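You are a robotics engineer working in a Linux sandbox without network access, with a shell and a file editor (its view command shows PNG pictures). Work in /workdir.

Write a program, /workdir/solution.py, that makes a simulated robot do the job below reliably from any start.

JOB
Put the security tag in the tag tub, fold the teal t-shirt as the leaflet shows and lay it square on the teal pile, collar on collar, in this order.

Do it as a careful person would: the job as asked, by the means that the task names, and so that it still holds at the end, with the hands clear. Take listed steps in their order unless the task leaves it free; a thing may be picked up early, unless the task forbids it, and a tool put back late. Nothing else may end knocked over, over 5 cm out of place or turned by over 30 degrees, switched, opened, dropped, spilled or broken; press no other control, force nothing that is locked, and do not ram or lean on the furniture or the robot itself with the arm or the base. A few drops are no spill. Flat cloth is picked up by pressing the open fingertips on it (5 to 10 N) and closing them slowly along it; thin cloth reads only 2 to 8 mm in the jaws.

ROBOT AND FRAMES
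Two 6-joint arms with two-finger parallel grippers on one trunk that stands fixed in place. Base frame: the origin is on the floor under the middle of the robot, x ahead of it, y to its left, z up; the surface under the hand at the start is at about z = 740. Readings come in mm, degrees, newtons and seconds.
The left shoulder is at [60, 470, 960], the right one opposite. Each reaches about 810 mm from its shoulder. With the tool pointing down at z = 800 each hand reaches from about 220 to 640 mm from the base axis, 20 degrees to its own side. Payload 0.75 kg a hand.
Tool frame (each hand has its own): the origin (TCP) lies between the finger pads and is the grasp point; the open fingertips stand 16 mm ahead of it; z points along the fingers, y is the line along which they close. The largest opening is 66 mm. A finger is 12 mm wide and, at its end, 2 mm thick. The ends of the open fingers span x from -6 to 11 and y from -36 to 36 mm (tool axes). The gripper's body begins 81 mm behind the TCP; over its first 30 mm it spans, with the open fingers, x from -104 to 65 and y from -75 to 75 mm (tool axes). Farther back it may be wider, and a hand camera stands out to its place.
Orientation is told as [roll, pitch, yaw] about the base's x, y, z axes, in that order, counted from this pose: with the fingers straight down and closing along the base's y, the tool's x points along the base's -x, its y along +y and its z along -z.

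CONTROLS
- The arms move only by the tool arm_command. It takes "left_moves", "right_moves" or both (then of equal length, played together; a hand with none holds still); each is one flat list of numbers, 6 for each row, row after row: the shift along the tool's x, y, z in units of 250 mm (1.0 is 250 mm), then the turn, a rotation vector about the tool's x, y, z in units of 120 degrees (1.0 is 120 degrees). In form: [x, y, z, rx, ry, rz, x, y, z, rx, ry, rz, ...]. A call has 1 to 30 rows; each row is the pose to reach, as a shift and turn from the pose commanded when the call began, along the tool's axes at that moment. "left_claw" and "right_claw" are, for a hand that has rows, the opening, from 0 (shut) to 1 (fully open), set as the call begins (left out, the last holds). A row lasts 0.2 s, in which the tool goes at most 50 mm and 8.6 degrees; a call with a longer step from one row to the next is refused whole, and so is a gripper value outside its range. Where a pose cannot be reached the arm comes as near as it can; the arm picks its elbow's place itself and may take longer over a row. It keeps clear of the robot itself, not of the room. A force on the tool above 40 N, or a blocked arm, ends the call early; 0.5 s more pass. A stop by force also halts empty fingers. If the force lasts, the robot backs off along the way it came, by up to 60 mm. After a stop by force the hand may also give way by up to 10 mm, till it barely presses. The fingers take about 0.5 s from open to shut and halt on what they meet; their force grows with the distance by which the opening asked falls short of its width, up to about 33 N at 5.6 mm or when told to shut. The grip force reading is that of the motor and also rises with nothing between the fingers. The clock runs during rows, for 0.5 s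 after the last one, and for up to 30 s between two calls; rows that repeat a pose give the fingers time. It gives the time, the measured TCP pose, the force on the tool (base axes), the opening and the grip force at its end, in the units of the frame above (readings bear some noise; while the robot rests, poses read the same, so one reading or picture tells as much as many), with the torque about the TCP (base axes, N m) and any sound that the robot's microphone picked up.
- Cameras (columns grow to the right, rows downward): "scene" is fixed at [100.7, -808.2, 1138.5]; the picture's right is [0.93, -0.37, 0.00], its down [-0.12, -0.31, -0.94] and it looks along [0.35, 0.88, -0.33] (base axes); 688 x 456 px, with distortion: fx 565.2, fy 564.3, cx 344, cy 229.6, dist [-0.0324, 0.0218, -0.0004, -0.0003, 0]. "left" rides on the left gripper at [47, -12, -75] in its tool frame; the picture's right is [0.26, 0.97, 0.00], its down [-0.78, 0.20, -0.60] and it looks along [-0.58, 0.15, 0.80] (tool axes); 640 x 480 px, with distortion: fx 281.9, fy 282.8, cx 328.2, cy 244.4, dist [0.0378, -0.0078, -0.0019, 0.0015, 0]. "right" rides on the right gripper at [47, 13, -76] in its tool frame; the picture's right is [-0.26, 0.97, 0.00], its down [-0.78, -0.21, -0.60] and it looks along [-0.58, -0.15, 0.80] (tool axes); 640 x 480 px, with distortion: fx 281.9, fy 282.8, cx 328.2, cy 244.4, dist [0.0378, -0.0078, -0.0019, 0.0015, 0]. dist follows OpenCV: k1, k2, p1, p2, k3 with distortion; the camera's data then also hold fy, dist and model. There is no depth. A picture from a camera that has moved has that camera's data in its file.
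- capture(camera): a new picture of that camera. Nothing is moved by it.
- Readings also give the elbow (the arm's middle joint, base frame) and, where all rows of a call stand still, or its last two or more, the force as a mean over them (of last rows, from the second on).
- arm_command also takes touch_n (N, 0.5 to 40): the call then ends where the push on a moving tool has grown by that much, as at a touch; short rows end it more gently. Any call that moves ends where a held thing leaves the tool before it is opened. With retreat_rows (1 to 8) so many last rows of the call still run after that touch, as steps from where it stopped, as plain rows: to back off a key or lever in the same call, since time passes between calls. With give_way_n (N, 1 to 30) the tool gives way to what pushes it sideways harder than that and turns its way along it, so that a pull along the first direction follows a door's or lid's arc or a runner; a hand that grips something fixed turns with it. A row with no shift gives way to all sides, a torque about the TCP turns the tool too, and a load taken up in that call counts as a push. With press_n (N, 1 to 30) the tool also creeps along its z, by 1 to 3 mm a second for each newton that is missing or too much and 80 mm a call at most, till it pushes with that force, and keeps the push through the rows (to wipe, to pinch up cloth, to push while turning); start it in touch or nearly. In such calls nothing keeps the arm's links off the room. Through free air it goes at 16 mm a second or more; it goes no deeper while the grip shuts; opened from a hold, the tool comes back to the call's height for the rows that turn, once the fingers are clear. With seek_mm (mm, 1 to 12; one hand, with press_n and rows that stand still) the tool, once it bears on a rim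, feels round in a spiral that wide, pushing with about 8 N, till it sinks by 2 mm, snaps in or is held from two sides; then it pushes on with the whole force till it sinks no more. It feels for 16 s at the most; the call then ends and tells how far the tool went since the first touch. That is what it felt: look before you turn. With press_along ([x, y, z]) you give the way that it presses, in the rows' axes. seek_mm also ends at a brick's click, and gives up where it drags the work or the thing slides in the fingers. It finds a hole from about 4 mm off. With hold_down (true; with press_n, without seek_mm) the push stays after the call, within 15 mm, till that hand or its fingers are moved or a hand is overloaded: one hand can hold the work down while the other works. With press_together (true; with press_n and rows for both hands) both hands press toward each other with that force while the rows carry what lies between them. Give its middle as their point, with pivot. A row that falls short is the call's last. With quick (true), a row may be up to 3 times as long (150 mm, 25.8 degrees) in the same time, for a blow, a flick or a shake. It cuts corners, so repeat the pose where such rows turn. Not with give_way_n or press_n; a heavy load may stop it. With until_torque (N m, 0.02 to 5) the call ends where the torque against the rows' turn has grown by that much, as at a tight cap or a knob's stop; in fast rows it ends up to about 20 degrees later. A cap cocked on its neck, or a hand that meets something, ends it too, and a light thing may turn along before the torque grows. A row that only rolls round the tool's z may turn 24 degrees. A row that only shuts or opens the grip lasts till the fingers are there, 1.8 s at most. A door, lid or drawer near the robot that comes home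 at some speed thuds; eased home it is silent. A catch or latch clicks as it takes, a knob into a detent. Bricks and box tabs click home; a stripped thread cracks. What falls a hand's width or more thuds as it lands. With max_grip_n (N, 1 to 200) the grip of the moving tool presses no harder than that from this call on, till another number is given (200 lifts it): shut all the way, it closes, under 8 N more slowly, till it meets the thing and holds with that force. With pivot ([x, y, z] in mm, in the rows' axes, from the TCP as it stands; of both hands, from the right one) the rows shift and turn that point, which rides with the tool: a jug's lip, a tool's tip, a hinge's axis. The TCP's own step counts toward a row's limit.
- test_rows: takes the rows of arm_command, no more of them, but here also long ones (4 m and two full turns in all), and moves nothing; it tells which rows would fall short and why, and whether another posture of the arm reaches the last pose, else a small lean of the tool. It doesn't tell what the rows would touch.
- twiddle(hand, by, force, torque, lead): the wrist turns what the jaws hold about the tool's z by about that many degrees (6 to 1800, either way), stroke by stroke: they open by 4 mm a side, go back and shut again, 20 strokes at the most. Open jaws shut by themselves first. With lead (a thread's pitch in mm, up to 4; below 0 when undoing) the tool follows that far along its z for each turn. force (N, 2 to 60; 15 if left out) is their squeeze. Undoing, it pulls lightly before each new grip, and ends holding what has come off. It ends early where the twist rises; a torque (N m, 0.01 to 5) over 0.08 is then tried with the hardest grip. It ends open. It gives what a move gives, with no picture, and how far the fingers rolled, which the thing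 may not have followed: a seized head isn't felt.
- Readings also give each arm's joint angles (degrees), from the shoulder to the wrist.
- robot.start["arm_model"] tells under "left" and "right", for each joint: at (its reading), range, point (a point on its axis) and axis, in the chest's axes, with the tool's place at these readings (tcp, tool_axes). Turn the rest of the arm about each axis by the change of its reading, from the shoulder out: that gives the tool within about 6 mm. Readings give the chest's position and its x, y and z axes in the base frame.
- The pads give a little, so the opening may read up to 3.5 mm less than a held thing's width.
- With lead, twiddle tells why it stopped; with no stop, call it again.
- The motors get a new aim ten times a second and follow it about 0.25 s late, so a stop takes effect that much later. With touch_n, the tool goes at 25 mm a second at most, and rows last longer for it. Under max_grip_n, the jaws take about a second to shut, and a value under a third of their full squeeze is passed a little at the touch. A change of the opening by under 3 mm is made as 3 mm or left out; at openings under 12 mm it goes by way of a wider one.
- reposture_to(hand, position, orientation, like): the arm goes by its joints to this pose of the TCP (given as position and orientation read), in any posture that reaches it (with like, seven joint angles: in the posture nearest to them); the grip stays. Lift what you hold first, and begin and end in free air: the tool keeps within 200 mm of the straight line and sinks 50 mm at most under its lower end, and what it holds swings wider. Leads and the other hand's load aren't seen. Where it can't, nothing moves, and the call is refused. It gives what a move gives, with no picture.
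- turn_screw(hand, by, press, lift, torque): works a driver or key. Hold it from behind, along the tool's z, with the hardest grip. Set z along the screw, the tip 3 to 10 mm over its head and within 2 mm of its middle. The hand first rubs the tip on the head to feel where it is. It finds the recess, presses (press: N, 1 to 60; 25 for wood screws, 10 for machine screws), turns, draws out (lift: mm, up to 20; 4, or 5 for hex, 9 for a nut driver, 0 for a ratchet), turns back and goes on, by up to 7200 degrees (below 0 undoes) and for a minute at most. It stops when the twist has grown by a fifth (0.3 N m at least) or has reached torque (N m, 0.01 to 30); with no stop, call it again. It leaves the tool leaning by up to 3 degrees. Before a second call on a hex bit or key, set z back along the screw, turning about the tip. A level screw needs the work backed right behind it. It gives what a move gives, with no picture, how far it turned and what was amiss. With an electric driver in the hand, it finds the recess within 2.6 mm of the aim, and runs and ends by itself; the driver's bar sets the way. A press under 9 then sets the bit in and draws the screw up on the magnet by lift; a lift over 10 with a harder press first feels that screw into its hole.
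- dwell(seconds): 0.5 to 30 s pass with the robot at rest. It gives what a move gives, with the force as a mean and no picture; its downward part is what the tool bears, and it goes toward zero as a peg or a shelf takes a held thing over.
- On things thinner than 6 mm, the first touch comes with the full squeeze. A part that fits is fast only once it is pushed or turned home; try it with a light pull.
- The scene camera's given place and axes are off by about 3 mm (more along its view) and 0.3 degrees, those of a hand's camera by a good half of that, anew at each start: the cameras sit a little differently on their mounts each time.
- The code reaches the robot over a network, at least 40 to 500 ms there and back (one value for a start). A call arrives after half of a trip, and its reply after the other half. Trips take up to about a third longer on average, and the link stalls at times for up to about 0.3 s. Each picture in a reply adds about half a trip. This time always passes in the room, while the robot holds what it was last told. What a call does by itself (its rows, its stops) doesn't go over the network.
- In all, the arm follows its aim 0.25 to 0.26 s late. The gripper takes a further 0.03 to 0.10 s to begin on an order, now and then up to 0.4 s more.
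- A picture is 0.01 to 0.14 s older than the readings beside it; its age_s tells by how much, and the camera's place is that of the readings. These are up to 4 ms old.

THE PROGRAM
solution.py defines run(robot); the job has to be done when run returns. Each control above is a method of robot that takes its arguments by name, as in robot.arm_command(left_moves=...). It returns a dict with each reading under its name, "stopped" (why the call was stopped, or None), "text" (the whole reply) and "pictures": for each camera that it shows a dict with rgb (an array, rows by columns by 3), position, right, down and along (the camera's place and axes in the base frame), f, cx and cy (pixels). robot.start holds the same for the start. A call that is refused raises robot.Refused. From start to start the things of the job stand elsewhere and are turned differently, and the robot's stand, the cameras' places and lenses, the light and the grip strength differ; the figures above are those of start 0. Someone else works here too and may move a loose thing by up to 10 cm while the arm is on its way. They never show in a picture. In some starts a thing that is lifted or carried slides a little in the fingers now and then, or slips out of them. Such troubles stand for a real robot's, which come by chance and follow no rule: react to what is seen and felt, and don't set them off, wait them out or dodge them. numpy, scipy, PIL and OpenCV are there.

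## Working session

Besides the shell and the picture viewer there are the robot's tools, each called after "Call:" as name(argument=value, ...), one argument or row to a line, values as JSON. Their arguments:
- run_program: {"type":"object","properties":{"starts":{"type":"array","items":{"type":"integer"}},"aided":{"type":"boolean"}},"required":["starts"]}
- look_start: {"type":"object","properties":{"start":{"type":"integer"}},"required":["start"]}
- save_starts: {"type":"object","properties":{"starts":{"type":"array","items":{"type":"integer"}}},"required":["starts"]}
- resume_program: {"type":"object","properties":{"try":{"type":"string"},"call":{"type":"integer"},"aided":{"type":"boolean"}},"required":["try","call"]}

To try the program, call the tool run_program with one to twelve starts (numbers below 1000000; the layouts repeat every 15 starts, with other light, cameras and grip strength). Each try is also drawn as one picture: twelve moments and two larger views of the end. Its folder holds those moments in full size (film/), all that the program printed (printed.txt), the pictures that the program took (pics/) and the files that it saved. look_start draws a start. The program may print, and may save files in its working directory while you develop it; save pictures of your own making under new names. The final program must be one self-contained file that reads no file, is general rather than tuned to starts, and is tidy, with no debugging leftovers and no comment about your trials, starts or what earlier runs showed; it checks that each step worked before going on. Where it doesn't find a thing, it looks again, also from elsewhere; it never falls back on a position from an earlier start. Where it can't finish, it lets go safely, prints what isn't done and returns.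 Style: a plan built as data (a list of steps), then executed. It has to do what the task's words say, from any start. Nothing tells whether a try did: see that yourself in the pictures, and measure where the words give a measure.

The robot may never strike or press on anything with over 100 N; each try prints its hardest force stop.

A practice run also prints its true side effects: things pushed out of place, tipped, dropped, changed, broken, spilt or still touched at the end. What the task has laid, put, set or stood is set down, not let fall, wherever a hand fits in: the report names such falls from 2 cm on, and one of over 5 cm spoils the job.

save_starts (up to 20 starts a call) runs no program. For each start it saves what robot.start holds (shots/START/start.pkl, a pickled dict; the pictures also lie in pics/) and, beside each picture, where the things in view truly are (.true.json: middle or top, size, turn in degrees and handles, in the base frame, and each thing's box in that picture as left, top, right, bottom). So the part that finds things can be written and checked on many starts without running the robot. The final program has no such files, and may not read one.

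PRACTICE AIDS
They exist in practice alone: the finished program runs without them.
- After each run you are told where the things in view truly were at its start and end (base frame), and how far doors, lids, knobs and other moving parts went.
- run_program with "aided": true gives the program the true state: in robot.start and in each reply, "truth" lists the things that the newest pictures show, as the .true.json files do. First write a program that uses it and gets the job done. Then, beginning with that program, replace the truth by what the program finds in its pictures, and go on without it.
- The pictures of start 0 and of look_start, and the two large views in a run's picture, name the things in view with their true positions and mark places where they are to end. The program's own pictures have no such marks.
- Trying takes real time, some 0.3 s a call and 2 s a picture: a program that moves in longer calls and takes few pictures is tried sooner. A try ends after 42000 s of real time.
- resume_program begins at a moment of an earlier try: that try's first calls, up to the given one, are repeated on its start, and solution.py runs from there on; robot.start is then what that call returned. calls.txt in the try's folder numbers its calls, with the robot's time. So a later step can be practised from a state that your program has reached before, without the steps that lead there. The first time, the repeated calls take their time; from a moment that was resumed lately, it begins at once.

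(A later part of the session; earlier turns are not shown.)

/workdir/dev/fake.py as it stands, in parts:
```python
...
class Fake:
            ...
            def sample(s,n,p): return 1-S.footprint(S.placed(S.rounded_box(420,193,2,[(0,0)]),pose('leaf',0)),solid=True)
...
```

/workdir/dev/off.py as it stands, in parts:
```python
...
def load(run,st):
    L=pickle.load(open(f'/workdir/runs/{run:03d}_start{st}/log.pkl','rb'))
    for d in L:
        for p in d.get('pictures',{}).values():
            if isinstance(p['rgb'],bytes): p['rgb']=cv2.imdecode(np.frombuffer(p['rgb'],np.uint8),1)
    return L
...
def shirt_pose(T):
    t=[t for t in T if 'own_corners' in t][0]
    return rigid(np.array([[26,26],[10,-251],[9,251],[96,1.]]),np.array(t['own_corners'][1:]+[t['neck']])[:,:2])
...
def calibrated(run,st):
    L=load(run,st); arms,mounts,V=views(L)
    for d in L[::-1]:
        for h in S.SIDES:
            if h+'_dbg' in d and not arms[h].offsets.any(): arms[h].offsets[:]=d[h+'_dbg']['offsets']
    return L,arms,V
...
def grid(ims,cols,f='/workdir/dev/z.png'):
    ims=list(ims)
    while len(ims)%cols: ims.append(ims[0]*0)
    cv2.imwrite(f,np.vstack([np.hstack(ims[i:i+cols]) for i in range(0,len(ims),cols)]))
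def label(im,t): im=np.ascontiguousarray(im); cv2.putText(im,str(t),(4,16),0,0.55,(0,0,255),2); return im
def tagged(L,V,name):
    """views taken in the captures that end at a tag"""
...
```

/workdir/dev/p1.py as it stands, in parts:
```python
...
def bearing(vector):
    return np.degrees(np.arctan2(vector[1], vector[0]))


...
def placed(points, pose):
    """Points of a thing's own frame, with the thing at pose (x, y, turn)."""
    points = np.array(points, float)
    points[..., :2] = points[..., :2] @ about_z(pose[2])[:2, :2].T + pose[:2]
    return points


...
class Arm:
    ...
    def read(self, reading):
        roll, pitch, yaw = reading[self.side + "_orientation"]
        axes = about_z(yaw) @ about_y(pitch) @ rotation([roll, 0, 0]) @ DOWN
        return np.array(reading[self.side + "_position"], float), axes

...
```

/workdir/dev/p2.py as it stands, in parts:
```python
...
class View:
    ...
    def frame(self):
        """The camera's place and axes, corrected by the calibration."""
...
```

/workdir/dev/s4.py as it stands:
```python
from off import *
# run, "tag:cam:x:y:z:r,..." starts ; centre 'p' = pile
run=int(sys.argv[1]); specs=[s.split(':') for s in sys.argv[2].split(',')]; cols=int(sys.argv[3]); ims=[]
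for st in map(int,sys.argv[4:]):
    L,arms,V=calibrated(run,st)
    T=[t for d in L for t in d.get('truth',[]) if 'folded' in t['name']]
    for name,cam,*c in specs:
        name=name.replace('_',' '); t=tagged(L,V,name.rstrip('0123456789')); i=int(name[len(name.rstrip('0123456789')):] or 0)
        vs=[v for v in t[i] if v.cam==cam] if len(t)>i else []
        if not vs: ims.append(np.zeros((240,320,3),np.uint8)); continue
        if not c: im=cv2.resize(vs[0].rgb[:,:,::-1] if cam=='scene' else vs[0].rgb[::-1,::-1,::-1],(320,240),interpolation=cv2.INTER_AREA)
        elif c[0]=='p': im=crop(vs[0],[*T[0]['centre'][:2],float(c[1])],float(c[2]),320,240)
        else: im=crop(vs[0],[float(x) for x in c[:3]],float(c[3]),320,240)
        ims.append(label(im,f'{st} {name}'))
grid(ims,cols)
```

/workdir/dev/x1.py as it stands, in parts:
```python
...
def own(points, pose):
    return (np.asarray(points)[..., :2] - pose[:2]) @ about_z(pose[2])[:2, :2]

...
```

View /workdir/dev/z.png

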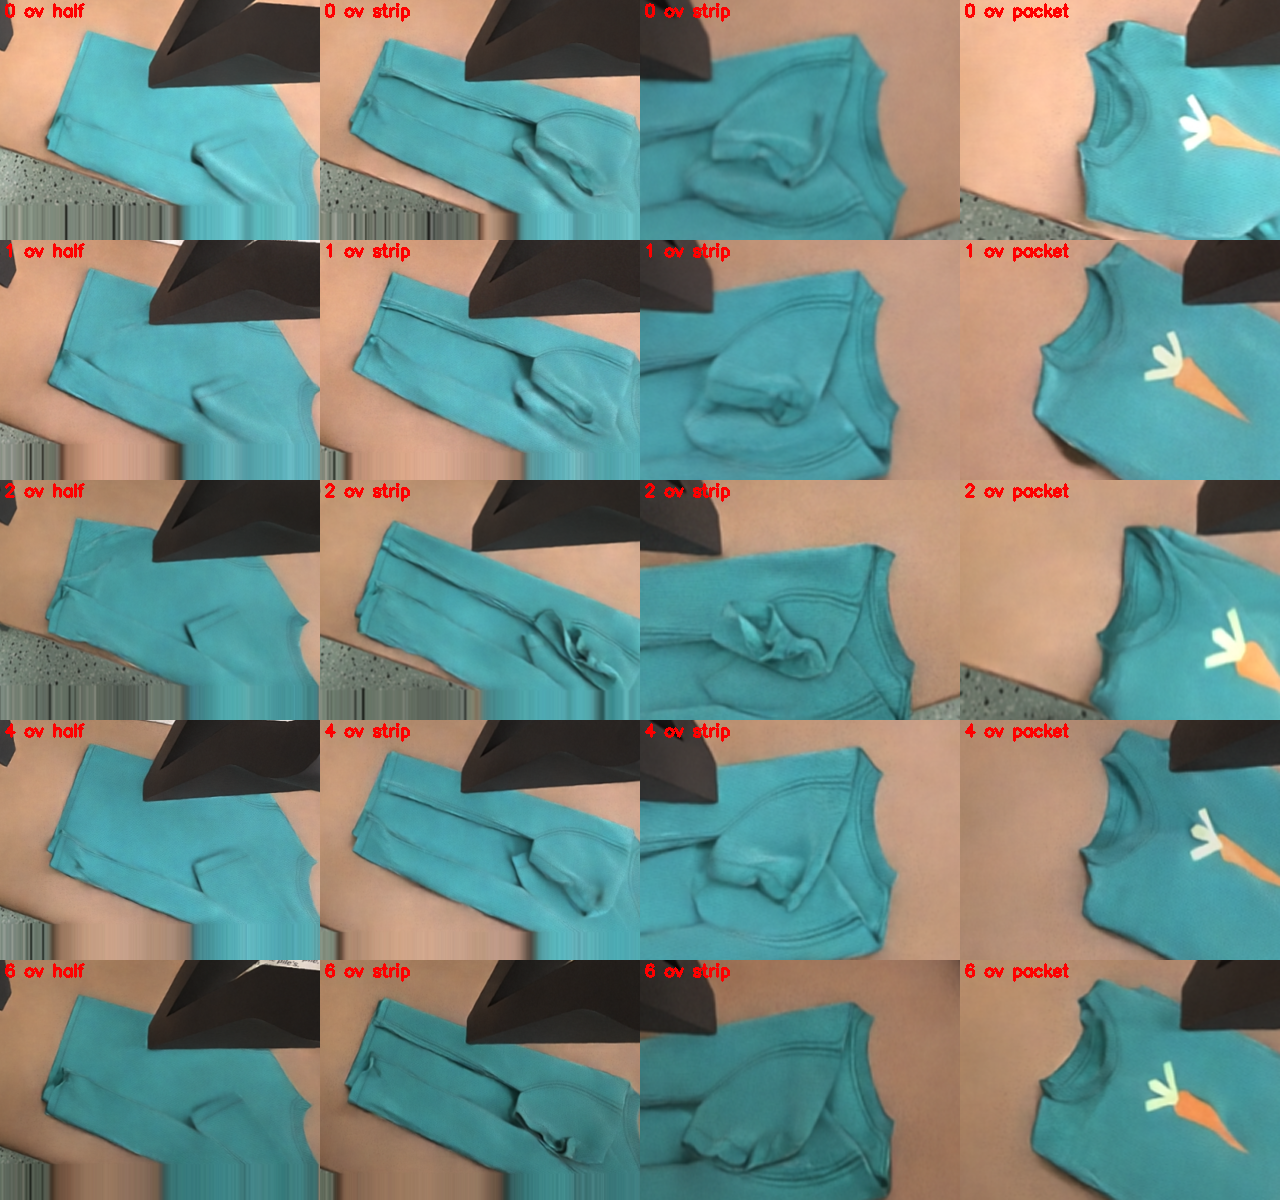

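```bash
cd /workdir/runs && ls | wc -l; grep -h -E "^ *[0-9]+ t=" */notes.txt | sed -E 's/.*gf=[-0-9.]+ ?//' | sed -E 's/[0-9]+(\.[0-9]+)?/N/g' | sort | uniq -c | sort -rn | head; grep -l -i -E "left the|leaves|slip|no longer" */notes.txt; grep -H TROUBLE 01[0-4]*/notes.txt | cut -c1-170; echo; sed -n 1,400p 014_start1/notes.txt | cut -c1-150 | awk 'NR<=48'
```

```text
115
   7654 
      8 stopped in row N (right hand): the held thing left the tool; the commanded pose is now the
      6 stopped in row N (left hand): the force on the tool passed its limit at N N (the readings
      4 stopped in row N (right hand): the held thing left the tool; the commanded pose is now th
      4 stopped in row N (left hand): the held thing left the tool; the commanded pose is now the 
      2 stopped in row N (right hand): the force on the tool passed its limit at N N (the reading
006_start0/notes.txt
006_start1/notes.txt
007_start1/notes.txt
007_start10/notes.txt
007_start11/notes.txt
007_start13/notes.txt
007_start3/notes.txt
007_start8/notes.txt
007_start9/notes.txt
010_start7/notes.txt:TROUBLE a move ended early: a pose is out of reach
011_start13/notes.txt:TROUBLE a move ended early: a pose is out of reach
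011_start6/notes.txt:TROUBLE a move ended early: a pose is out of reach
011_start7/notes.txt:TROUBLE a move ended early: a pose is out of reach
012_start6/notes.txt:TROUBLE shoulders
012_start8/notes.txt:TROUBLE the right hand cannot reach [432. 122. 764.]
014_start7/notes.txt:TROUBLE packet
014_start8/notes.txt:TROUBLE packet

VAR 1 (('tip', 50), (76, 44, 300), (22, 50, 15))
  1 t=2.2 w=2 l n=7 at=[ 258.6  201.9 1114.6   -0.2    0.2    0.3] miss=[ 1.5 -1.8  0.4] F=[ 0.7  1.  -5.1] g=65.9 gf=0.1 
  1 t=2.2 w=2 r n=7 at=[ 257.7 -259.8 1114.    -0.1    0.1   -0.1] miss=[ 2.3 -0.2  1. ] F=[-1.1  0.5 -5.8] g=65.9 gf=0.1 
  2 capture {'camera': 'left'}
  3 capture {'camera': 'right'}
  4 t=6.8 w=9 l n=11 at=[ 398.7  330.5 1100.4  -80.     0.1    0. ] miss=[ 1.3 -0.5 -0.4] F=[-9.5  2.7 -6.8] g=65.9 gf=0.1 
  4 t=6.8 w=9 r n=11 at=[ 400.9 -329.9 1098.1   79.9   -0.5    0.7] miss=[-1.   0.1  1.9] F=[-10.5  -2.4  -7.2] g=65.9 gf=0.0 
  5 capture {'camera': 'left'}
  6 capture {'camera': 'right'}
   pile [ 565.8 -368.6   15.6]
tag [274.2 300.   88.2] spot [292. -60.]
  7 t=11.9 w=18 l n=8 at=[275.  301.  831.4 -91.6   0.3   0.1] miss=[-0.7 -1.  -1.4] F=[ 2.8 -0.1  3.9] g=65.9 gf=0.1 
  8 capture {'camera': 'left'}
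tag [274.5 300.7 -91.6] 28
  9 t=14.0 w=23 l n=2 at=[275.8 297.6 779.9 -91.3   0.3  -0.1] miss=[-1.3  0.  -0.9] F=[3.1 0.3 3.6] g=46.1 gf=0.0 
 10 t=15.3 w=23 l n=2 at=[274.5 298.3 743.7 -91.4  -0.1   0.2] miss=[-0.1 -0.6  0.3] F=[ 1.1 -0.9  2.9] g=46.1 gf=0.2 
 11 t=16.7 w=25 l n=1 at=[273.7 297.7 743.2 -91.8  -0.2   0.1] miss=[0.6 0.  0.8] F=[ 1.  -0.6  5.3] g=19.1 gf=21.3 
 12 t=20.1 w=29 l n=12 at=[293.4 -55.2 770.8  -0.7  -0.    0.9] miss=[-1.4 -4.6  6.2] F=[-7.1 17.3  2.5] g=19.1 gf=21.2 
 13 t=21.5 w=31 l n=2 at=[292.8 -60.4 746.1   0.4   0.3  -0.2] miss=[-0.7  0.4 -1. ] F=[ 1.2 -1.2  5. ] g=19.1 gf=20.9 
 14 t=23.4 w=32 l n=1 at=[292.  -59.8 746.    0.4   0.1  -0. ] miss=[ 0.  -0.2 -0.9] F=[-2.3  5.7  1.9] g=28.1 gf=0.0 
 15 t=24.9 w=33 l n=3 at=[292.3 -60.  826.8   0.5  -0.2   0.7] miss=[-0.3  0.1  8.1] F=[ 0.  -0.5 -6. ] g=28.1 gf=0.1 
 16 t=28.1 w=35 l n=11 at=[ 397.2  295.4 1005.7  -69.5   -0.4   -0.9] miss=[ 2.6  4.4 -5.7] F=[-0.2 -0.7 -5.3] g=65.9 gf=0.0 
 17 capture {'camera': 'left'}
 18 t=31.9 w=40 r n=11 at=[293.8 -60.8 832.    0.2   0.1  -0.3] miss=[-1.8  0.7 -2. ] F=[ -5.4 -10.9   0.9] g=65.9 gf=0.0 
 19 capture {'camera': 'right'}
tag [290.3 -56.2 177.9] 48
 20 t=34.0 w=44 r n=2 at=[290.5 -57.4 779.5  -2.    0.1  -0.1] miss=[-3.2  1.3 -0.5] F=[1.5 2.  2.9] g=46.1 gf=0.1 
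 21 t=35.4 w=45 r n=2 at=[286.8 -55.3 744.   -2.3   0.3  -0.2] miss=[ 0.6 -0.9 -0.1] F=[2.4 1.6 3.7] g=46.1 gf=0.2 
 22 t=36.7 w=47 r n=1 at=[285.7 -55.  743.3  -2.5   0.   -0.1] miss=[ 1.6 -1.1  0.7] F=[-1.4 -2.3  3.7] g=22.0 gf=21.6 
 23 t=39.5 w=50 r n=9 at=[ 337.9 -325.   794.2   30.5   -0.2    0.5] miss=[ 4.3 -2.6  0.8] F=[ 7.7  4.6 -4.3] g=21.6 gf=21.3 
 24 capture {'camera': 'right'}
 25 t=41.7 w=55 r n=3 at=[ 340.9 -327.4  750.7   30.6   -0.1   -0. ] miss=[ 1.2 -0.3 -0.7] F=[2.2 0.9 4.1] g=21.6 gf=20.7 
 26 t=43.0 w=56 r n=1 at=[ 341.4 -327.4  750.2   30.5    0.1    0.1] miss=[ 0.8 -0.3 -0.2] F=[1.4 0.9 4.4] g=30.6 gf=0.1 
 27 t=44.6 w=57 r n=3 at=[ 343.1 -327.   838.7   30.5   -0.1    0.1] miss=[-1.  -0.7  1.3] F=[-2.1  0.3 -5.9] g=30.6 gf=0.0 
 28 t=46.6 w=59 r n=5 at=[ 399.7 -254.2  998.2   -0.1   -0.3   -0.2] miss=[0.2 4.2 1.7] F=[-9.3 -6.5 -4. ] g=65.5 gf=0.0 
 29 capture {'camera': 'right'}
 30 t=51.2 w=65 l n=15 at=[473.6 185.2 769.6 -81.8  -0.2  -0.8] miss=[ 2.3  4.2 -4.6] F=[ 1.7 -1.1  3.2] g=65.9 gf=0.0 
 30 t=51.2 w=65 r n=15 at=[465.1 -41.7 762.4  97.3  -0.8   0.8] miss=[1.1 2.7 2.7] F=[-8.4 -8.3  2.2] g=65.5 gf=0.1 
 31 t=53.1 w=80 l n=4 at=[474.3 188.4 744.3 -82.8  -0.1   0.1] miss=[ 1.7  1.2 -7.1] F=[-8.2  5.9 12.9] g=65.9 gf=0.1 
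 31 t=53.1 w=80 r n=4 at=[469.1 -36.1 744.1  97.6   0.2   2.4] miss=[-2.4 -2.5 -9.2] F=[-10.8 -11.7  12.2] g=65.9 gf=0.8 
   short {'right': np.float64(1.134475854407242), 'left': np.float64(0.664833392854689)}
 32 t=57.0 w=161 l n=14 at=[ 480.5   51.5  745.6 -136.5    1.    -0.4] miss=[-10.7  -3.9 -10.7] F=[-11.8  14.2  11.5] g=65.9 gf=0.1 
 32 t=57.0 w=161 r n=14 at=[287.2 -75.  744.3  43.    1.    0.9] miss=[-9.  -1.5 -5.6] F=[ 7.2  9.1 -1.6] g=65.5 gf=0.0 
 33 t=58.8 w=195 l n=4 at=[ 470.7   49.5  806.8 -137.2   -0.4    0.6] miss=[-1.3 -1.7  8.2] F=[-0.7  2.3 -4.6] g=65.9 gf=0.1 
 33 t=58.8 w=195 r n=4 at=[282.1 -76.1 814.2  43.    0.5  -0.1] miss=[-4.1 -0.7  0.7] F=[-0.2 -2.2 -7.3] g=65.5 gf=0.2 
 34 t=63.5 w=198 l n=18 at=[ 288.7  300.7 1001.5   -0.4    0.1   -0.1] miss=[ 1.3 -0.7 -1.5] F=[ 6.3 -5.3  2.8] g=65.9 gf=0.0 
 34 t=63.5 w=198 r n=18 at=[ 442.4  -67.1 1000.6   45.1    3.5    3.6] miss=[-2.2 -2.9 -0.6] F=[ 4.5  6.2 -0.7] g=65.5 gf=0.1 
 35 capture {'camera': 'left'}
```

```bash
cd /workdir/dev && python3 s4.py 014 chest_up:right,chest_up:left,chest_up:scene:360:-60:800:260,chest_half:right 4 0 1 2 4
```

```text
(no output)
```

View /workdir/dev/z.png

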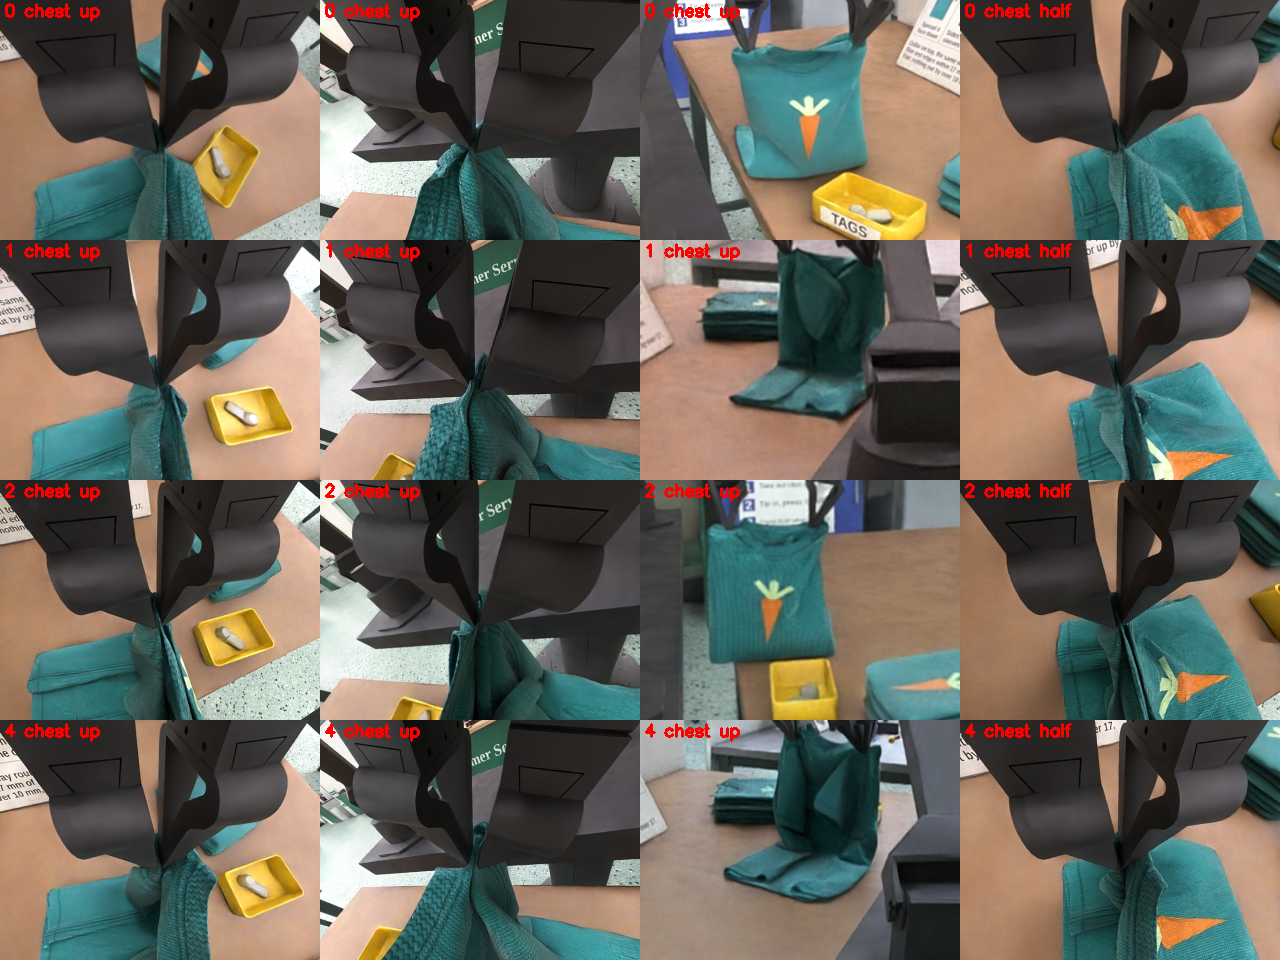

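```bash
cd /workdir/runs && grep -H -E "left the tool|passed its limit" */notes.txt | sed -E 's/ miss=.*F=/ F=/' | cut -c1-150
```

```text
006_start0/notes.txt: 12 t=34.6 w=53 l n=10 at=[389.6 205.2 776.5  35.4   0.1   0.1] F=[-1.1  1.1 -0.3] g=0.0 gf=24.9 stopped in row 4 (left hand): th
006_start0/notes.txt:TROUBLE a move ended early: stopped in row 4 (left hand): the held thing left the tool; the commanded pose is now the measured on
006_start1/notes.txt: 36 t=63.7 w=324 l n=3 at=[505.   88.8 784.  -71.3  -0.1   0.2] F=[ 7.3 -5.8  0.5] g=0.0 gf=16.8 stopped in row 3 (left hand): th
006_start1/notes.txt: 36 t=63.7 w=324 r n=3 at=[ 529.4 -176.8  780.8   19.9   -0.4   -0.3] F=[-2.4 -0.9 -1.4] g=1.8 gf=21.1 stopped in row 3 (left han
006_start1/notes.txt:TROUBLE a move ended early: stopped in row 3 (left hand): the held thing left the tool; the commanded pose is now the measured on
007_start0/notes.txt: 67 t=106.6 w=813 l n=3 at=[320.7 284.9 744.1  12.2   0.9  -0.4] F=[-2.   0.7  5.7] g=31.8 gf=0.0 stopped in row 3 (left hand): t
007_start0/notes.txt: 67 t=106.6 w=813 r n=3 at=[320.  -22.6 742.2  73.1   0.2   1.2] F=[-1.  -1.4  2.5] g=32.0 gf=0.1 stopped in row 3 (left hand): t
007_start0/notes.txt:TROUBLE a move ended early: stopped in row 3 (left hand): the force on the tool passed its limit at 40 N (the readings are from a
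007_start1/notes.txt: 12 t=19.1 w=31 l n=13 at=[283.6 137.6 774.  -49.9  -0.    0.2] F=[0.2 0.9 0.5] g=0.0 gf=16.6 stopped in row 6 (left hand): the h
007_start1/notes.txt:TROUBLE a move ended early: stopped in row 6 (left hand): the held thing left the tool; the commanded pose is now the measured on
007_start10/notes.txt: 39 t=54.8 w=371 l n=17 at=[ 391.6  208.2 1026.8  -11.5    0.1   -0.9] F=[-5.8  4.6 -2. ] g=3.7 gf=25.7 stopped in row 12 (right
007_start10/notes.txt: 39 t=54.8 w=371 r n=17 at=[ 399.4  -64.2 1068.6   92.9    5.9    6.1] F=[-11.3 -12.7  -7.8] g=0.4 gf=0.1 stopped in row 12 (rig
007_start10/notes.txt:TROUBLE a move ended early: stopped in row 12 (right hand): the held thing left the tool; the commanded pose is now the measured
007_start11/notes.txt: 25 t=34.1 w=407 l n=17 at=[463.1 157.9 869.1 -13.1  -0.5   0.2] F=[-3.8  3.5  0.4] g=4.0 gf=33.0 stopped in row 5 (right hand):
007_start11/notes.txt: 25 t=34.1 w=407 r n=17 at=[502.3 -80.4 903.1 134.3   9.7  -3. ] F=[9.5 9.7 3.1] g=0.0 gf=0.2 stopped in row 5 (right hand): the
007_start11/notes.txt:TROUBLE a move ended early: stopped in row 5 (right hand): the held thing left the tool; the commanded pose is now the measured 
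007_start13/notes.txt: 36 t=65.3 w=293 l n=3 at=[489.4  30.7 768.3 -24.1   6.8  -2.8] F=[-7.5  7.5  0.6] g=3.0 gf=32.9 stopped in row 3 (right hand): 
007_start13/notes.txt: 36 t=65.3 w=293 r n=3 at=[ 551.  -174.2  764.   158.3    0.    -0.2] F=[ 7.3  4.4 -1. ] g=0.0 gf=25.6 stopped in row 3 (right h
007_start13/notes.txt:TROUBLE a move ended early: stopped in row 3 (right hand): the held thing left the tool; the commanded pose is now the measured 
007_start2/notes.txt: 78 t=106.9 w=779 l n=3 at=[353.3 287.4 742.3   4.6   1.8  -1.4] F=[-0.6  0.3  2.3] g=40.0 gf=0.0 stopped in row 3 (left hand): t
007_start2/notes.txt: 78 t=106.9 w=779 r n=3 at=[295.1 -20.  740.9  58.7  -0.   -0.3] F=[-0.1 -0.8  2.5] g=40.2 gf=0.2 stopped in row 3 (left hand): t
007_start2/notes.txt:TROUBLE a move ended early: stopped in row 3 (left hand): the force on the tool passed its limit at 40 N (the readings are from a
007_start3/notes.txt: 36 t=56.6 w=287 l n=3 at=[504.6 104.  767.5 -22.6  -0.9   0.7] F=[-6.1  4.6  0.5] g=3.7 gf=10.2 stopped in row 3 (right hand): t
007_start3/notes.txt: 36 t=56.6 w=287 r n=3 at=[ 558.1 -128.4  762.3  182.3    4.8   -0.4] F=[8.5 6.6 0. ] g=0.0 gf=0.0 stopped in row 3 (right hand):
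007_start3/notes.txt:TROUBLE a move ended early: stopped in row 3 (right hand): the held thing left the tool; the commanded pose is now the measured o
007_start8/notes.txt: 50 t=67.6 w=716 l n=16 at=[430.2 201.  976.4  -9.2  -0.5  -0. ] F=[-8.5  6.6 -2.4] g=4.2 gf=26.7 stopped in row 10 (right hand):
007_start8/notes.txt: 50 t=67.6 w=716 r n=16 at=[ 443.1  -65.  1027.6  121.6    8.1    5.6] F=[2.  2.1 4.2] g=0.0 gf=21.6 stopped in row 10 (right han
007_start8/notes.txt:TROUBLE a move ended early: stopped in row 10 (right hand): the held thing left the tool; the commanded pose is now the measured 
007_start9/notes.txt: 36 t=62.2 w=300 l n=3 at=[513.   29.  772.3 -27.2  10.9  -5.7] F=[ 6.1 -6.7  0.5] g=4.2 gf=9.4 stopped in row 3 (right hand): th
007_start9/notes.txt: 36 t=62.2 w=300 r n=3 at=[ 538.  -221.4  763.9  155.    -0.7   -0.3] F=[ 7.7  4.5 -0.8] g=1.0 gf=0.0 stopped in row 3 (right han
007_start9/notes.txt:TROUBLE a move ended early: stopped in row 3 (right hand): the held thing left the tool; the commanded pose is now the measured o
008_start2/notes.txt: 23 t=27.7 w=196 l n=3 at=[401.3 262.3 748.1  17.3   5.4 -19.4] F=[ 3.1 -0.1  4.6] g=36.2 gf=0.8 stopped in row 2 (left hand): th
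008_start2/notes.txt:TROUBLE a move ended early: stopped in row 2 (left hand): the force on the tool passed its limit at 45 N (the readings are from a
008_start2/notes.txt: 32 t=39.4 w=232 r n=3 at=[401.  -62.3 746.7 142.7  11.5  15.6] F=[ 6.8  9.2 -1.9] g=35.5 gf=0.0 stopped in row 2 (right hand): t
008_start2/notes.txt:TROUBLE a move ended early: stopped in row 2 (right hand): the force on the tool passed its limit at 44 N (the readings are from 
008_start4/notes.txt: 22 t=27.2 w=176 l n=3 at=[382.5 260.3 756.8  24.9  13.1 -28.2] F=[-5.9  2.5  4.1] g=49.4 gf=0.0 stopped in row 3 (left hand): th
008_start4/notes.txt:TROUBLE a move ended early: stopped in row 3 (left hand): the force on the tool passed its limit at 64 N (the readings are from a
008_start5/notes.txt: 49 t=77.8 w=481 r n=3 at=[ 328.6 -121.   753.5  120.5   26.5   15.4] F=[-0.6 -0.4  2.6] g=49.6 gf=0.1 stopped in row 3 (right ha
008_start5/notes.txt:TROUBLE a move ended early: stopped in row 3 (right hand): the force on the tool passed its limit at 46 N (the readings are from 
```

```bash
cd /workdir/dev && cat > s9.py <<'E'
from off import *
# packet seen from above in its own frame
run=int(sys.argv[1]); ims=[]
for st in map(int,sys.argv[4:]):
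    L,arms,V=calibrated(run,st)
    for name in sys.argv[2].replace('_',' ').split(','):
        T=None; got=None
        for d in L:
            for t in d.get('truth',[]):
                if 'own_corners' in t: T=t
            if name in d.get('tags',[]): got=T
        if got is None: ims.append(np.zeros((300,260,3),np.uint8)); continue
        P=np.r_[got['centre'][:2],S.bearing(np.array(got['neck'])-got['centre'])]
        X,Y=np.meshgrid(np.arange(150,-150,-1.),np.arange(130,-130,-1.),indexing='ij'); out=None
        for v in sorted([v for v in tagged(L,V,name)[-1] if v.cam!='scene'],key=lambda v:np.linalg.norm(v.frame()[0][:2]-P[:2]+[60,0])):
            v.masks['rgb']=v.rgb[:,:,::-1].copy(); im=v.sample('rgb',S.placed(np.dstack([X,Y,np.full_like(X,760)]),P)).astype(np.uint8)
            if out is None: out=im
            else: dark=(out[...,1]<75)&(im[...,1]>out[...,1]); out[dark]=im[dark]
        out=np.ascontiguousarray(out); cv2.rectangle(out,(130-94,150-114),(130+94,150+114),(0,0,255),1)
        for c in S.own(np.array(got['corners']+[got['neck']],float),P): cv2.circle(out,(int(130-c[1]),int(150-c[0])),2,(255,0,255),-1)
        ims.append(label(out,f"{st} {name[3:]} {got['top_z']-740:.0f}"))
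grid(ims,int(sys.argv[3]))
E
python3 s9.py 014 ov_packet,ov_met 6 0 1 2 3 4 5 6 7 8 9 10 13
```

```text
(no output)
```

View /workdir/dev/z.png

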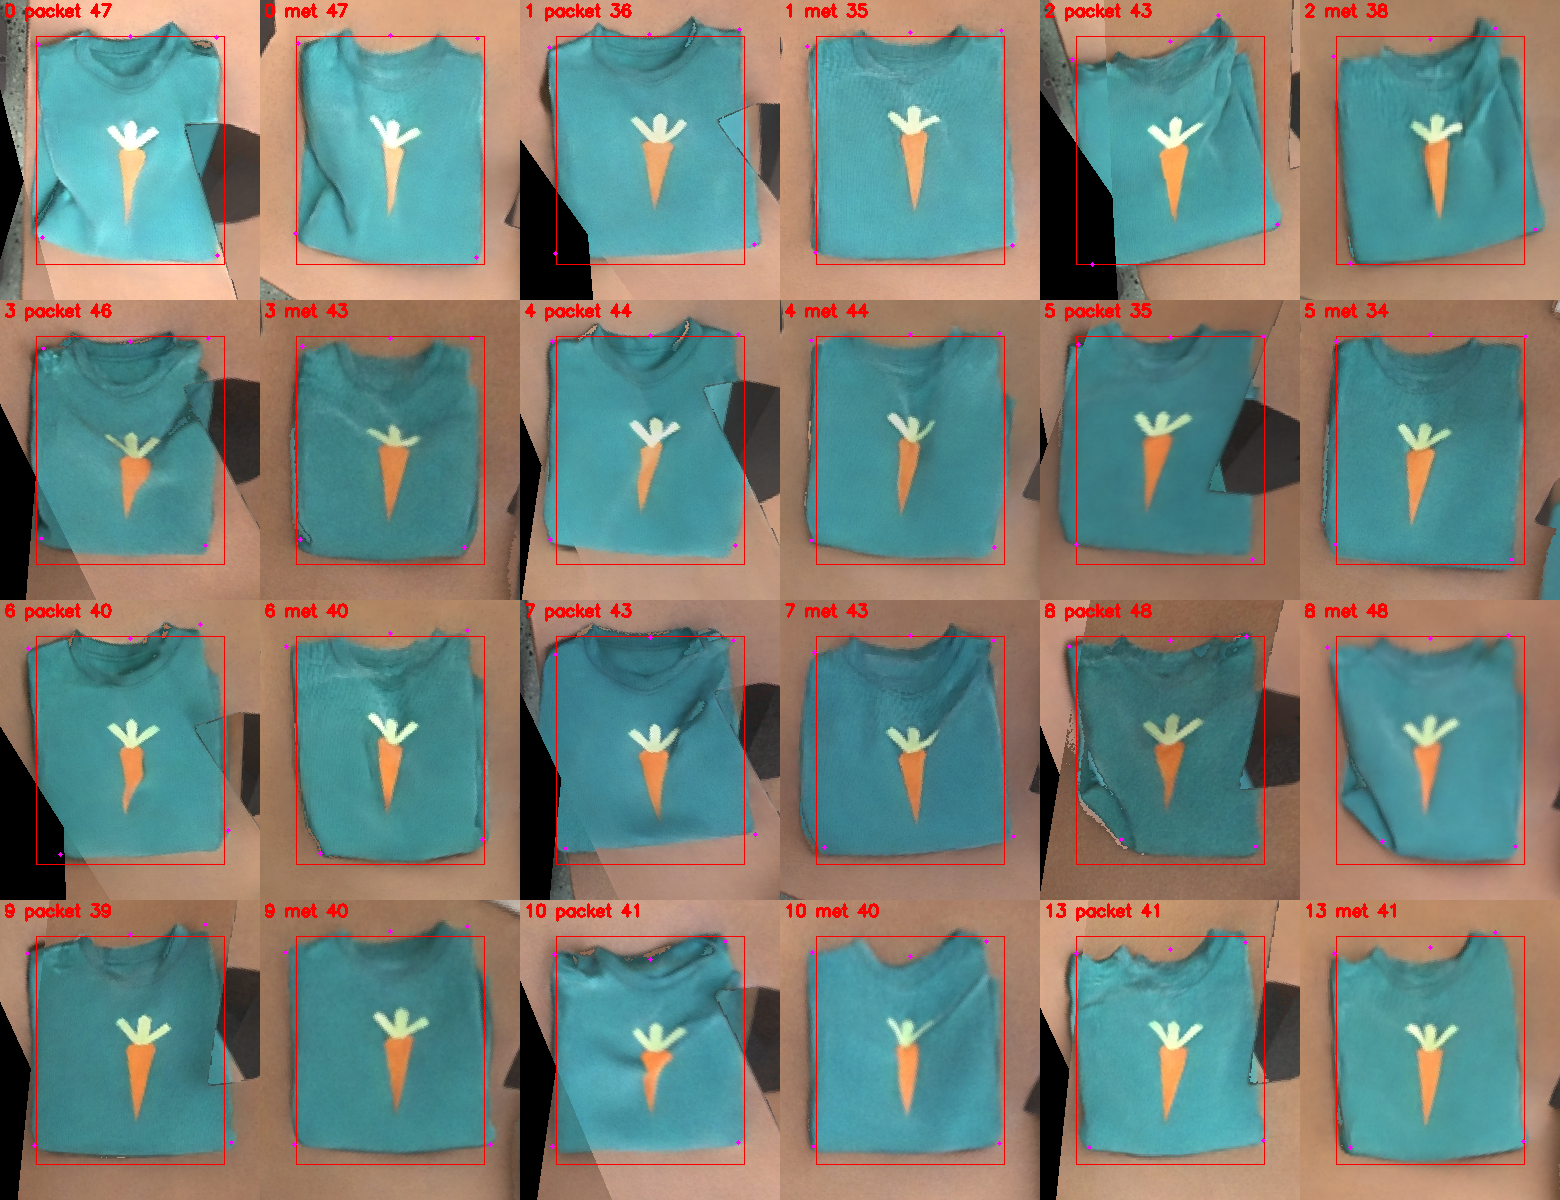

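```bash
cd /workdir/dev && python3 s4.py 014 before3:left,before3:right,on_pile:right,on_pile:scene:440:-90:810:200 4 1 4 5 8
```

```text
(no output)
```

View /workdir/dev/z.png

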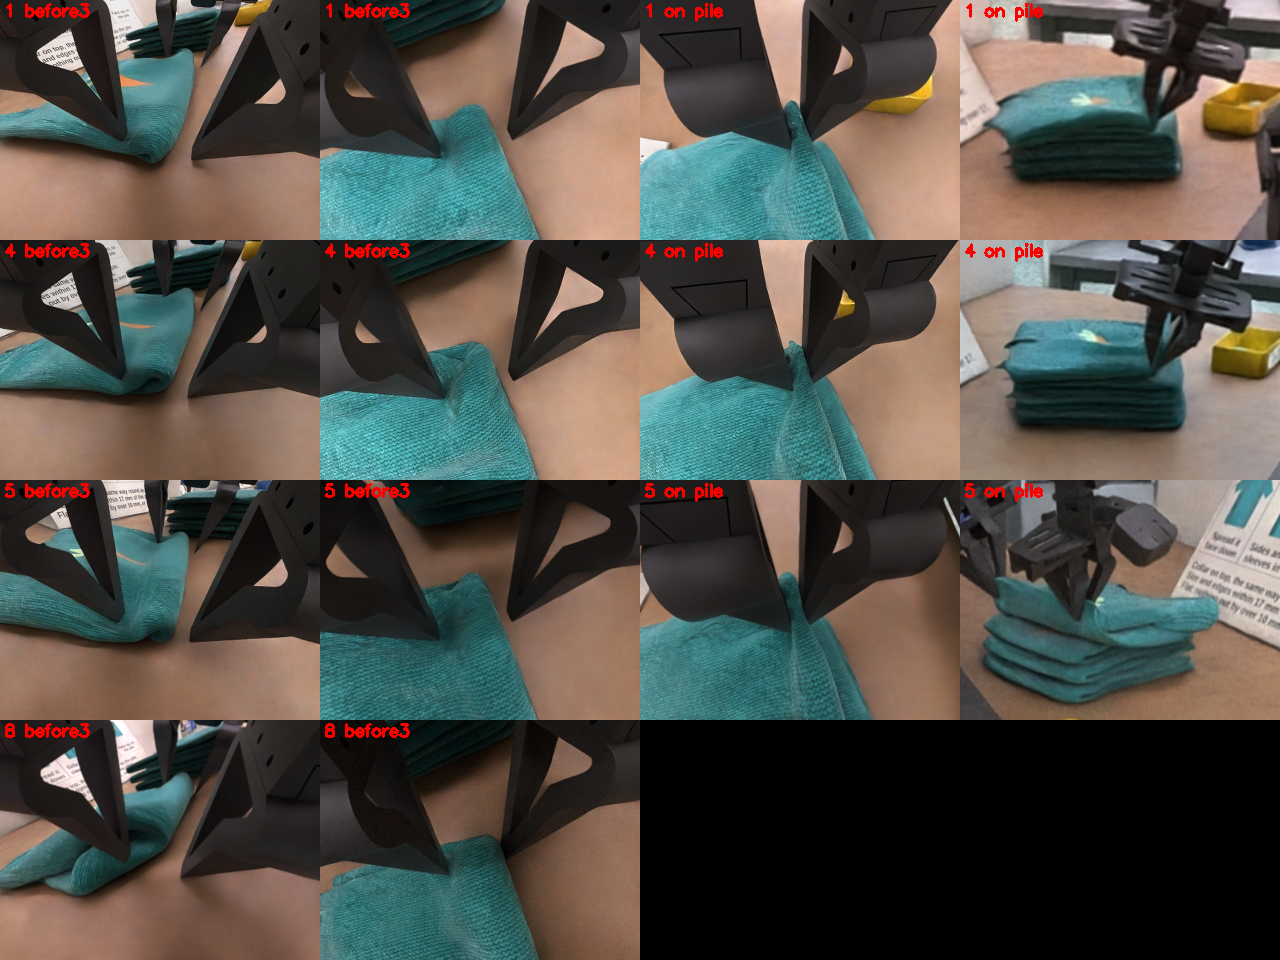

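```bash
cd /workdir/dev && cat > s10.py <<'E'
from off import *
import re
run=int(sys.argv[1])
for st in map(int,sys.argv[2:]):
    L=pickle.load(open(f'/workdir/runs/{run:03d}_start{st}/log.pkl','rb')); F={}; out=[]
    for i,d in enumerate(L):
        for t in d.get('truth',[]):
            if 'folded' in t['name']: F[round((t['centre'][2]-750)/21)]=np.array([*t['centre'][:2],t['yaw']+90])
        for n in d.get('tags',[]):
            if n in ('ov packet','pushed','ov met','ov laid','ov end'): out.append(f"{n[-6:]} {F[2].astype(int)} {(F[0]-F[2]).astype(int)}")
    print(st,' | '.join(out))
    N=open(f'/workdir/runs/{run:03d}_start{st}/notes.txt').read()
    print('     est',re.findall(r'   pile (\[[^\]]*\]) ?(\d*)',N), 'meet',re.findall(r'meet (\[[^\]]*\]).*(\[[^\]]*\])',N))
E
python3 s10.py 014 0 1 2 3 4 5 6 7 8 9 10 13; grep -A14 "meet" ../runs/014_start5/notes.txt | tail -7 | cut -c1-130;  grep -A14 "meet" ../runs/014_start7/notes.txt | tail -7 | cut -c1-130
```

```text
0 packet [ 610 -310   28] [ 1 -6 -2] | pushed [491 -88  32] [ 2 -9 -1] | ov met [491 -88  32] [ 2 -9 -1] | v laid [491 -88  32] [ 2 -9 -1] | pushed [ 532 -156   27] [ 2 -8  0] | pushed [ 609 -300   26] [ 1 -6  0] | ov end [ 609 -300   26] [ 1 -6  0]
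     est [('[ 607.3 -310.8   28.1]', ''), ('[ 607.3 -310.8   28.2]', '296'), ('[490.5 -90.5  31. ]', '192')] meet [('[480. -90.  30.]', '[  2.4 -97. ]')]
1 packet [ 566 -370   15] [ 2  2 -1] | pushed [483 -97  22] [ 2 -7  0] | ov met [483 -97  22] [ 2 -7  0] | v laid [483 -97  22] [ 2 -7  0] | pushed [ 511 -167   17] [ 1 -3  0] | pushed [ 568 -359   12] [2 3 1] | ov end [ 569 -360   12] [1 4 1]
     est [('[ 565.8 -368.6   15.6]', ''), ('[ 566.  -368.1   15.2]', '148'), ('[484.  -96.1  21.5]', '172')] meet [('[490. -90.  20.]', '[ -1.9 -97. ]')]
2 packet [ 515 -421    2] [ 2 -1 -1] | pushed [ 463 -107   27] [  1 -11   0] | ov met [ 463 -107   27] [  1 -11   0] | v laid [ 463 -107   27] [  1 -11   0] | pushed [ 493 -177   17] [ 1 -5  0] | pushed [ 529 -410    1] [ 0 -4 -2] | ov end [ 529 -411    1] [ 0 -3 -2]
     est [('[ 512.8 -423.7    1.1]', ''), ('[ 513.5 -422.2    2.1]', '214'), ('[ 461.2 -112.3   26.6]', '198')] meet [('[490. -90.  25.]', '[ -7.7 -97. ]')]
3 packet [ 500 -337   22] [ 1 -3 -1] | pushed [ 430 -100   21] [ 1 -8  0] | ov met [ 430 -100   21] [ 1 -8  0] | v laid [ 430 -100   21] [ 1 -8  0] | pushed [ 465 -207   18] [ 1 -4  0] | pushed [ 508 -322   19] [ 1 -4  0] | ov end [ 509 -323   19] [ 0 -3  0]
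     est [('[ 494.5 -336.6   22.4]', ''), ('[ 494.5 -336.3   22.3]', '249'), ('[ 423.2 -102.1   21.2]', '245')] meet [('[440. -90.  20.]', '[-15.9 -97. ]')]
4 packet [ 555 -357   17] [ 2  1 -1] | pushed [478 -96  22] [ 2 -9  0] | ov met [478 -96  22] [ 2 -9  0] | v laid [478 -96  22] [ 2 -9  0] | pushed [ 509 -176   17] [ 2 -4  1] | pushed [ 555 -338   15] [1 0 1] | ov end [ 555 -339   15] [1 0 1]
     est [('[ 553.2 -356.1   17.8]', ''), ('[ 553.4 -356.2   17.8]', '162'), ('[476.6 -97.6  21.3]', '189')] meet [('[480. -90.  20.]', '[ -5. -97.]')]
5 packet [ 447 -402   14] [ 2  3 -1] | pushed [ 396 -113   21] [-1 -9  0] | ov met [ 396 -113   22] [-1 -9 -1] | v laid [ 396 -113   22] [-1 -9 -1] | pushed [ 431 -228   15] [-1  1  1] | pushed [ 463 -390   10] [-1  7  2] | ov end [ 463 -391   10] [0 7 2]
     est [('[ 441.2 -401.4   14.6]', ''), ('[ 442.  -401.5   14.7]', '216'), ('[ 385.2 -113.7   22.5]', '183')] meet [('[440. -90.  20.]', '[-27.4 -97. ]')]
6 packet [ 491 -322   -3] [ 0 -5 -1] | pushed [455 -85  22] [ 2 -7  0] | ov met [455 -85  22] [ 2 -7  0] | v laid [456 -84  22] [ 1 -7  0] | pushed [ 483 -178    7] [2 3 0] | pushed [ 491 -303   -6] [ 0 -2  2] | ov end [ 491 -305   -7] [-1 -2  2]
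     est [('[ 491.3 -322.    -3.1]', ''), ('[ 491.4 -321.8   -3.4]', '302'), ('[455.7 -87.8  21.7]', '224')] meet [('[440. -90.  20.]', '[ 19.2 -97. ]')]
7 packet [ 558 -319  -17] [-2 -2 -2] | pushed [526 -80  21] [ 5 -6  0] | ov met [526 -80  21] [ 5 -6  0]
     est [('[ 553.5 -318.   -18. ]', ''), ('[ 553.3 -317.6  -18.1]', '348'), ('[524.9 -79.6  20.3]', '202')] meet [('[480. -90.  20.]', '[ 49.9 -97. ]')]
8 packet [ 545 -309    2] [ 1 -1 -2] | pushed [483 -79  21] [ 6 -7  0] | ov met [483 -79  21] [ 6 -7  0]
     est [('[ 543.8 -309.     0.8]', ''), ('[ 543.8 -309.     0.9]', '325'), ('[485.7 -80.8  20.7]', '204')] meet [('[440. -90.  20.]', '[ 35.8 -97. ]')]
9 packet [ 468 -371   19] [ 1  0 -2] | pushed [ 395 -114   27] [  0 -10   0] | ov met [ 395 -114   27] [  0 -10   0] | v laid [ 395 -114   27] [  0 -10   0] | pushed [ 441 -216   21] [ 0 -6  0] | pushed [ 486 -352   18] [ 0 -1 -1] | ov end [ 486 -352   18] [ 0 -1 -1]
     est [('[ 468.3 -371.2   18.9]', ''), ('[ 468.1 -371.1   19.3]', '172'), ('[ 394.5 -116.1   27.1]', '160')] meet [('[440. -90.  25.]', '[-26. -97.]')]
10 packet [ 526 -467   -6] [-1 -7 -1] | pushed [459 -98  33] [ 25 -36 -10] | ov met [457 -98  32] [ 27 -35  -9] | v laid [457 -98  32] [ 27 -35  -9] | pushed [ 488 -174   19] [ 17 -15  -7] | pushed [ 521 -450   -7] [  6 -12  -3] | ov end [ 521 -451   -7] [  6 -11  -3]
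     est [('[ 529.1 -463.7   -6.5]', ''), ('[ 529.3 -462.7   -5.4]', '110'), ('[460.2 -98.9  30.7]', '115')] meet [('[450. -90.  35.]', '[  8.2 -97. ]')]
13 packet [ 460 -386   -5] [-1 -6 -2] | pushed [ 433 -103   21] [ 3 -7  0] | ov met [ 433 -103   21] [ 3 -7  0] | v laid [ 433 -103   21] [ 3 -7  0] | pushed [ 459 -199    8] [3 2 0] | pushed [ 470 -380   -9] [ 0 -9  1] | ov end [ 470 -380   -9] [ 0 -9  0]
     est [('[ 455.4 -385.4   -5.3]', ''), ('[ 455.7 -385.2   -5.4]', '259'), ('[ 429.7 -104.3   20.4]', '230')] meet [('[440. -90.  20.]', '[  3.3 -97. ]')]
109 t=209.0 w=1591 l n=20 at=[329.6 250.6 994.5   0.1   0.   -0.1] miss=[ 0.4 -0.6  5.4] F=[ 8.6 -5.5  1.3] g=65.7 gf=0.0 
110 t=211.5 w=1593 r n=8 at=[ 437.5 -530.1  899.   104.7   -3.3   16.7] miss=[-1.3 -3.4  1.1] F=[-7.8  3.4  0.1] g=65.9 gf=0.1 
111 t=213.3 w=1594 r n=4 at=[ 435.7 -528.7  772.8  104.8   -3.4   16.8] miss=[ 0.5 -4.7  2.5] F=[ 1.3 -0.4  3.5] g=65.9 gf=0.0 
112 t=219.1 w=1606 r n=24 at=[ 439.8 -200.4  755.5  109.7   -4.7   12.8] miss=[-3.4  5.2 -5.6] F=[-7.2 -6.4  2. ] g=65.9 gf=0.0 
113 capture {'camera': 'scene'}
    SHIRT [[490.0, 180.0, 751.0], [509.0, 143.0, 749.0], [458.0, 200.0, 749.0], [475.0, 146.0, 754.0]] neck [530.0, 209.0, 742.0] 
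#### pushed
110 t=200.6 w=1514 r n=8 at=[ 551.3 -443.2  897.7   71.8    4.7   16. ] miss=[-1.4 -6.4  2.7] F=[-12.8   1.9  -0.5] g=65.5 gf=0.0 
111 t=202.1 w=1515 r n=4 at=[ 551.1 -443.4  774.5   71.7    5.1   16.1] miss=[-1.  -6.1  0.8] F=[2.3 0.2 5. ] g=65.5 gf=0.1 
112 t=207.3 w=1530 r n=22 at=[ 553.  -172.9  752.7  109.7   -4.8   13.1] miss=[-4.2  4.4 -2.9] F=[-9.7 -5.8  3.2] g=65.5 gf=0.1 
113 capture {'camera': 'scene'}
    SHIRT [[501.0, 202.0, 749.0], [513.0, 169.0, 751.0], [446.0, 182.0, 752.0], [393.0, 141.0, 751.0]] neck [534.0, 191.0, 742.0] 
#### pushed
[[531. -86. 750.  21.   0.]
```

```bash
cd /workdir/dev && grep -A7 "meet" ../runs/014_start10/notes.txt | cut -c1-130 | head -3;  grep -B5 -m1 "#### pushed" ../runs/014_start10/notes.txt | cut -c1-130; python3 s4.py 014 ov_packet:scene:480:-350:770:300,pushed:scene:460:-150:770:260,ov_met:right,ov_end:right 4 10 5 7
```

```text
   meet [450. -90.  35.] (np.float64(28.5), np.float32(35.1504)) [  8.2 -97. ]
103 t=174.3 w=1464 l n=8 at=[346.9   5.4 874.3 -95.9   0.2  -0.9] miss=[ 0.1  6.6 -4.3] F=[-9.5 13.2 -1.4] g=66.0 gf=0.1 
104 t=175.5 w=1468 l n=3 at=[346.8   4.7 774.6 -96.2   0.2  -0.8] miss=[ 0.1  7.4 -4.5] F=[ 1.2 -2.3  3.1] g=66.0 gf=0.0 
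109 t=189.6 w=1591 r n=9 at=[ 513.3 -585.   901.6   84.6    1.5   16.6] miss=[ 0.2 -3.3 -1.6] F=[-9.8  4.9 -1.2] g=65.9 gf=0.0 
110 t=191.1 w=1592 r n=4 at=[ 511.9 -582.3  773.7   84.6    1.6   16.9] miss=[ 1.5 -6.   1.3] F=[0.7 0.2 2.9] g=65.9 gf=0.1 
111 t=197.7 w=1609 r n=30 at=[ 514.  -183.8  761.4  123.9   -7.6   11.2] miss=[-11.1  12.  -11.4] F=[-11.1  -8.6   5.5] g=65.8 gf=
112 capture {'camera': 'scene'}
    SHIRT [[475.0, 209.0, 749.0], [504.0, 167.0, 748.0], [512.0, 104.0, 754.0], [446.0, 203.0, 751.0]] neck [512.0, 198.0, 742.0] 
#### pushed
```

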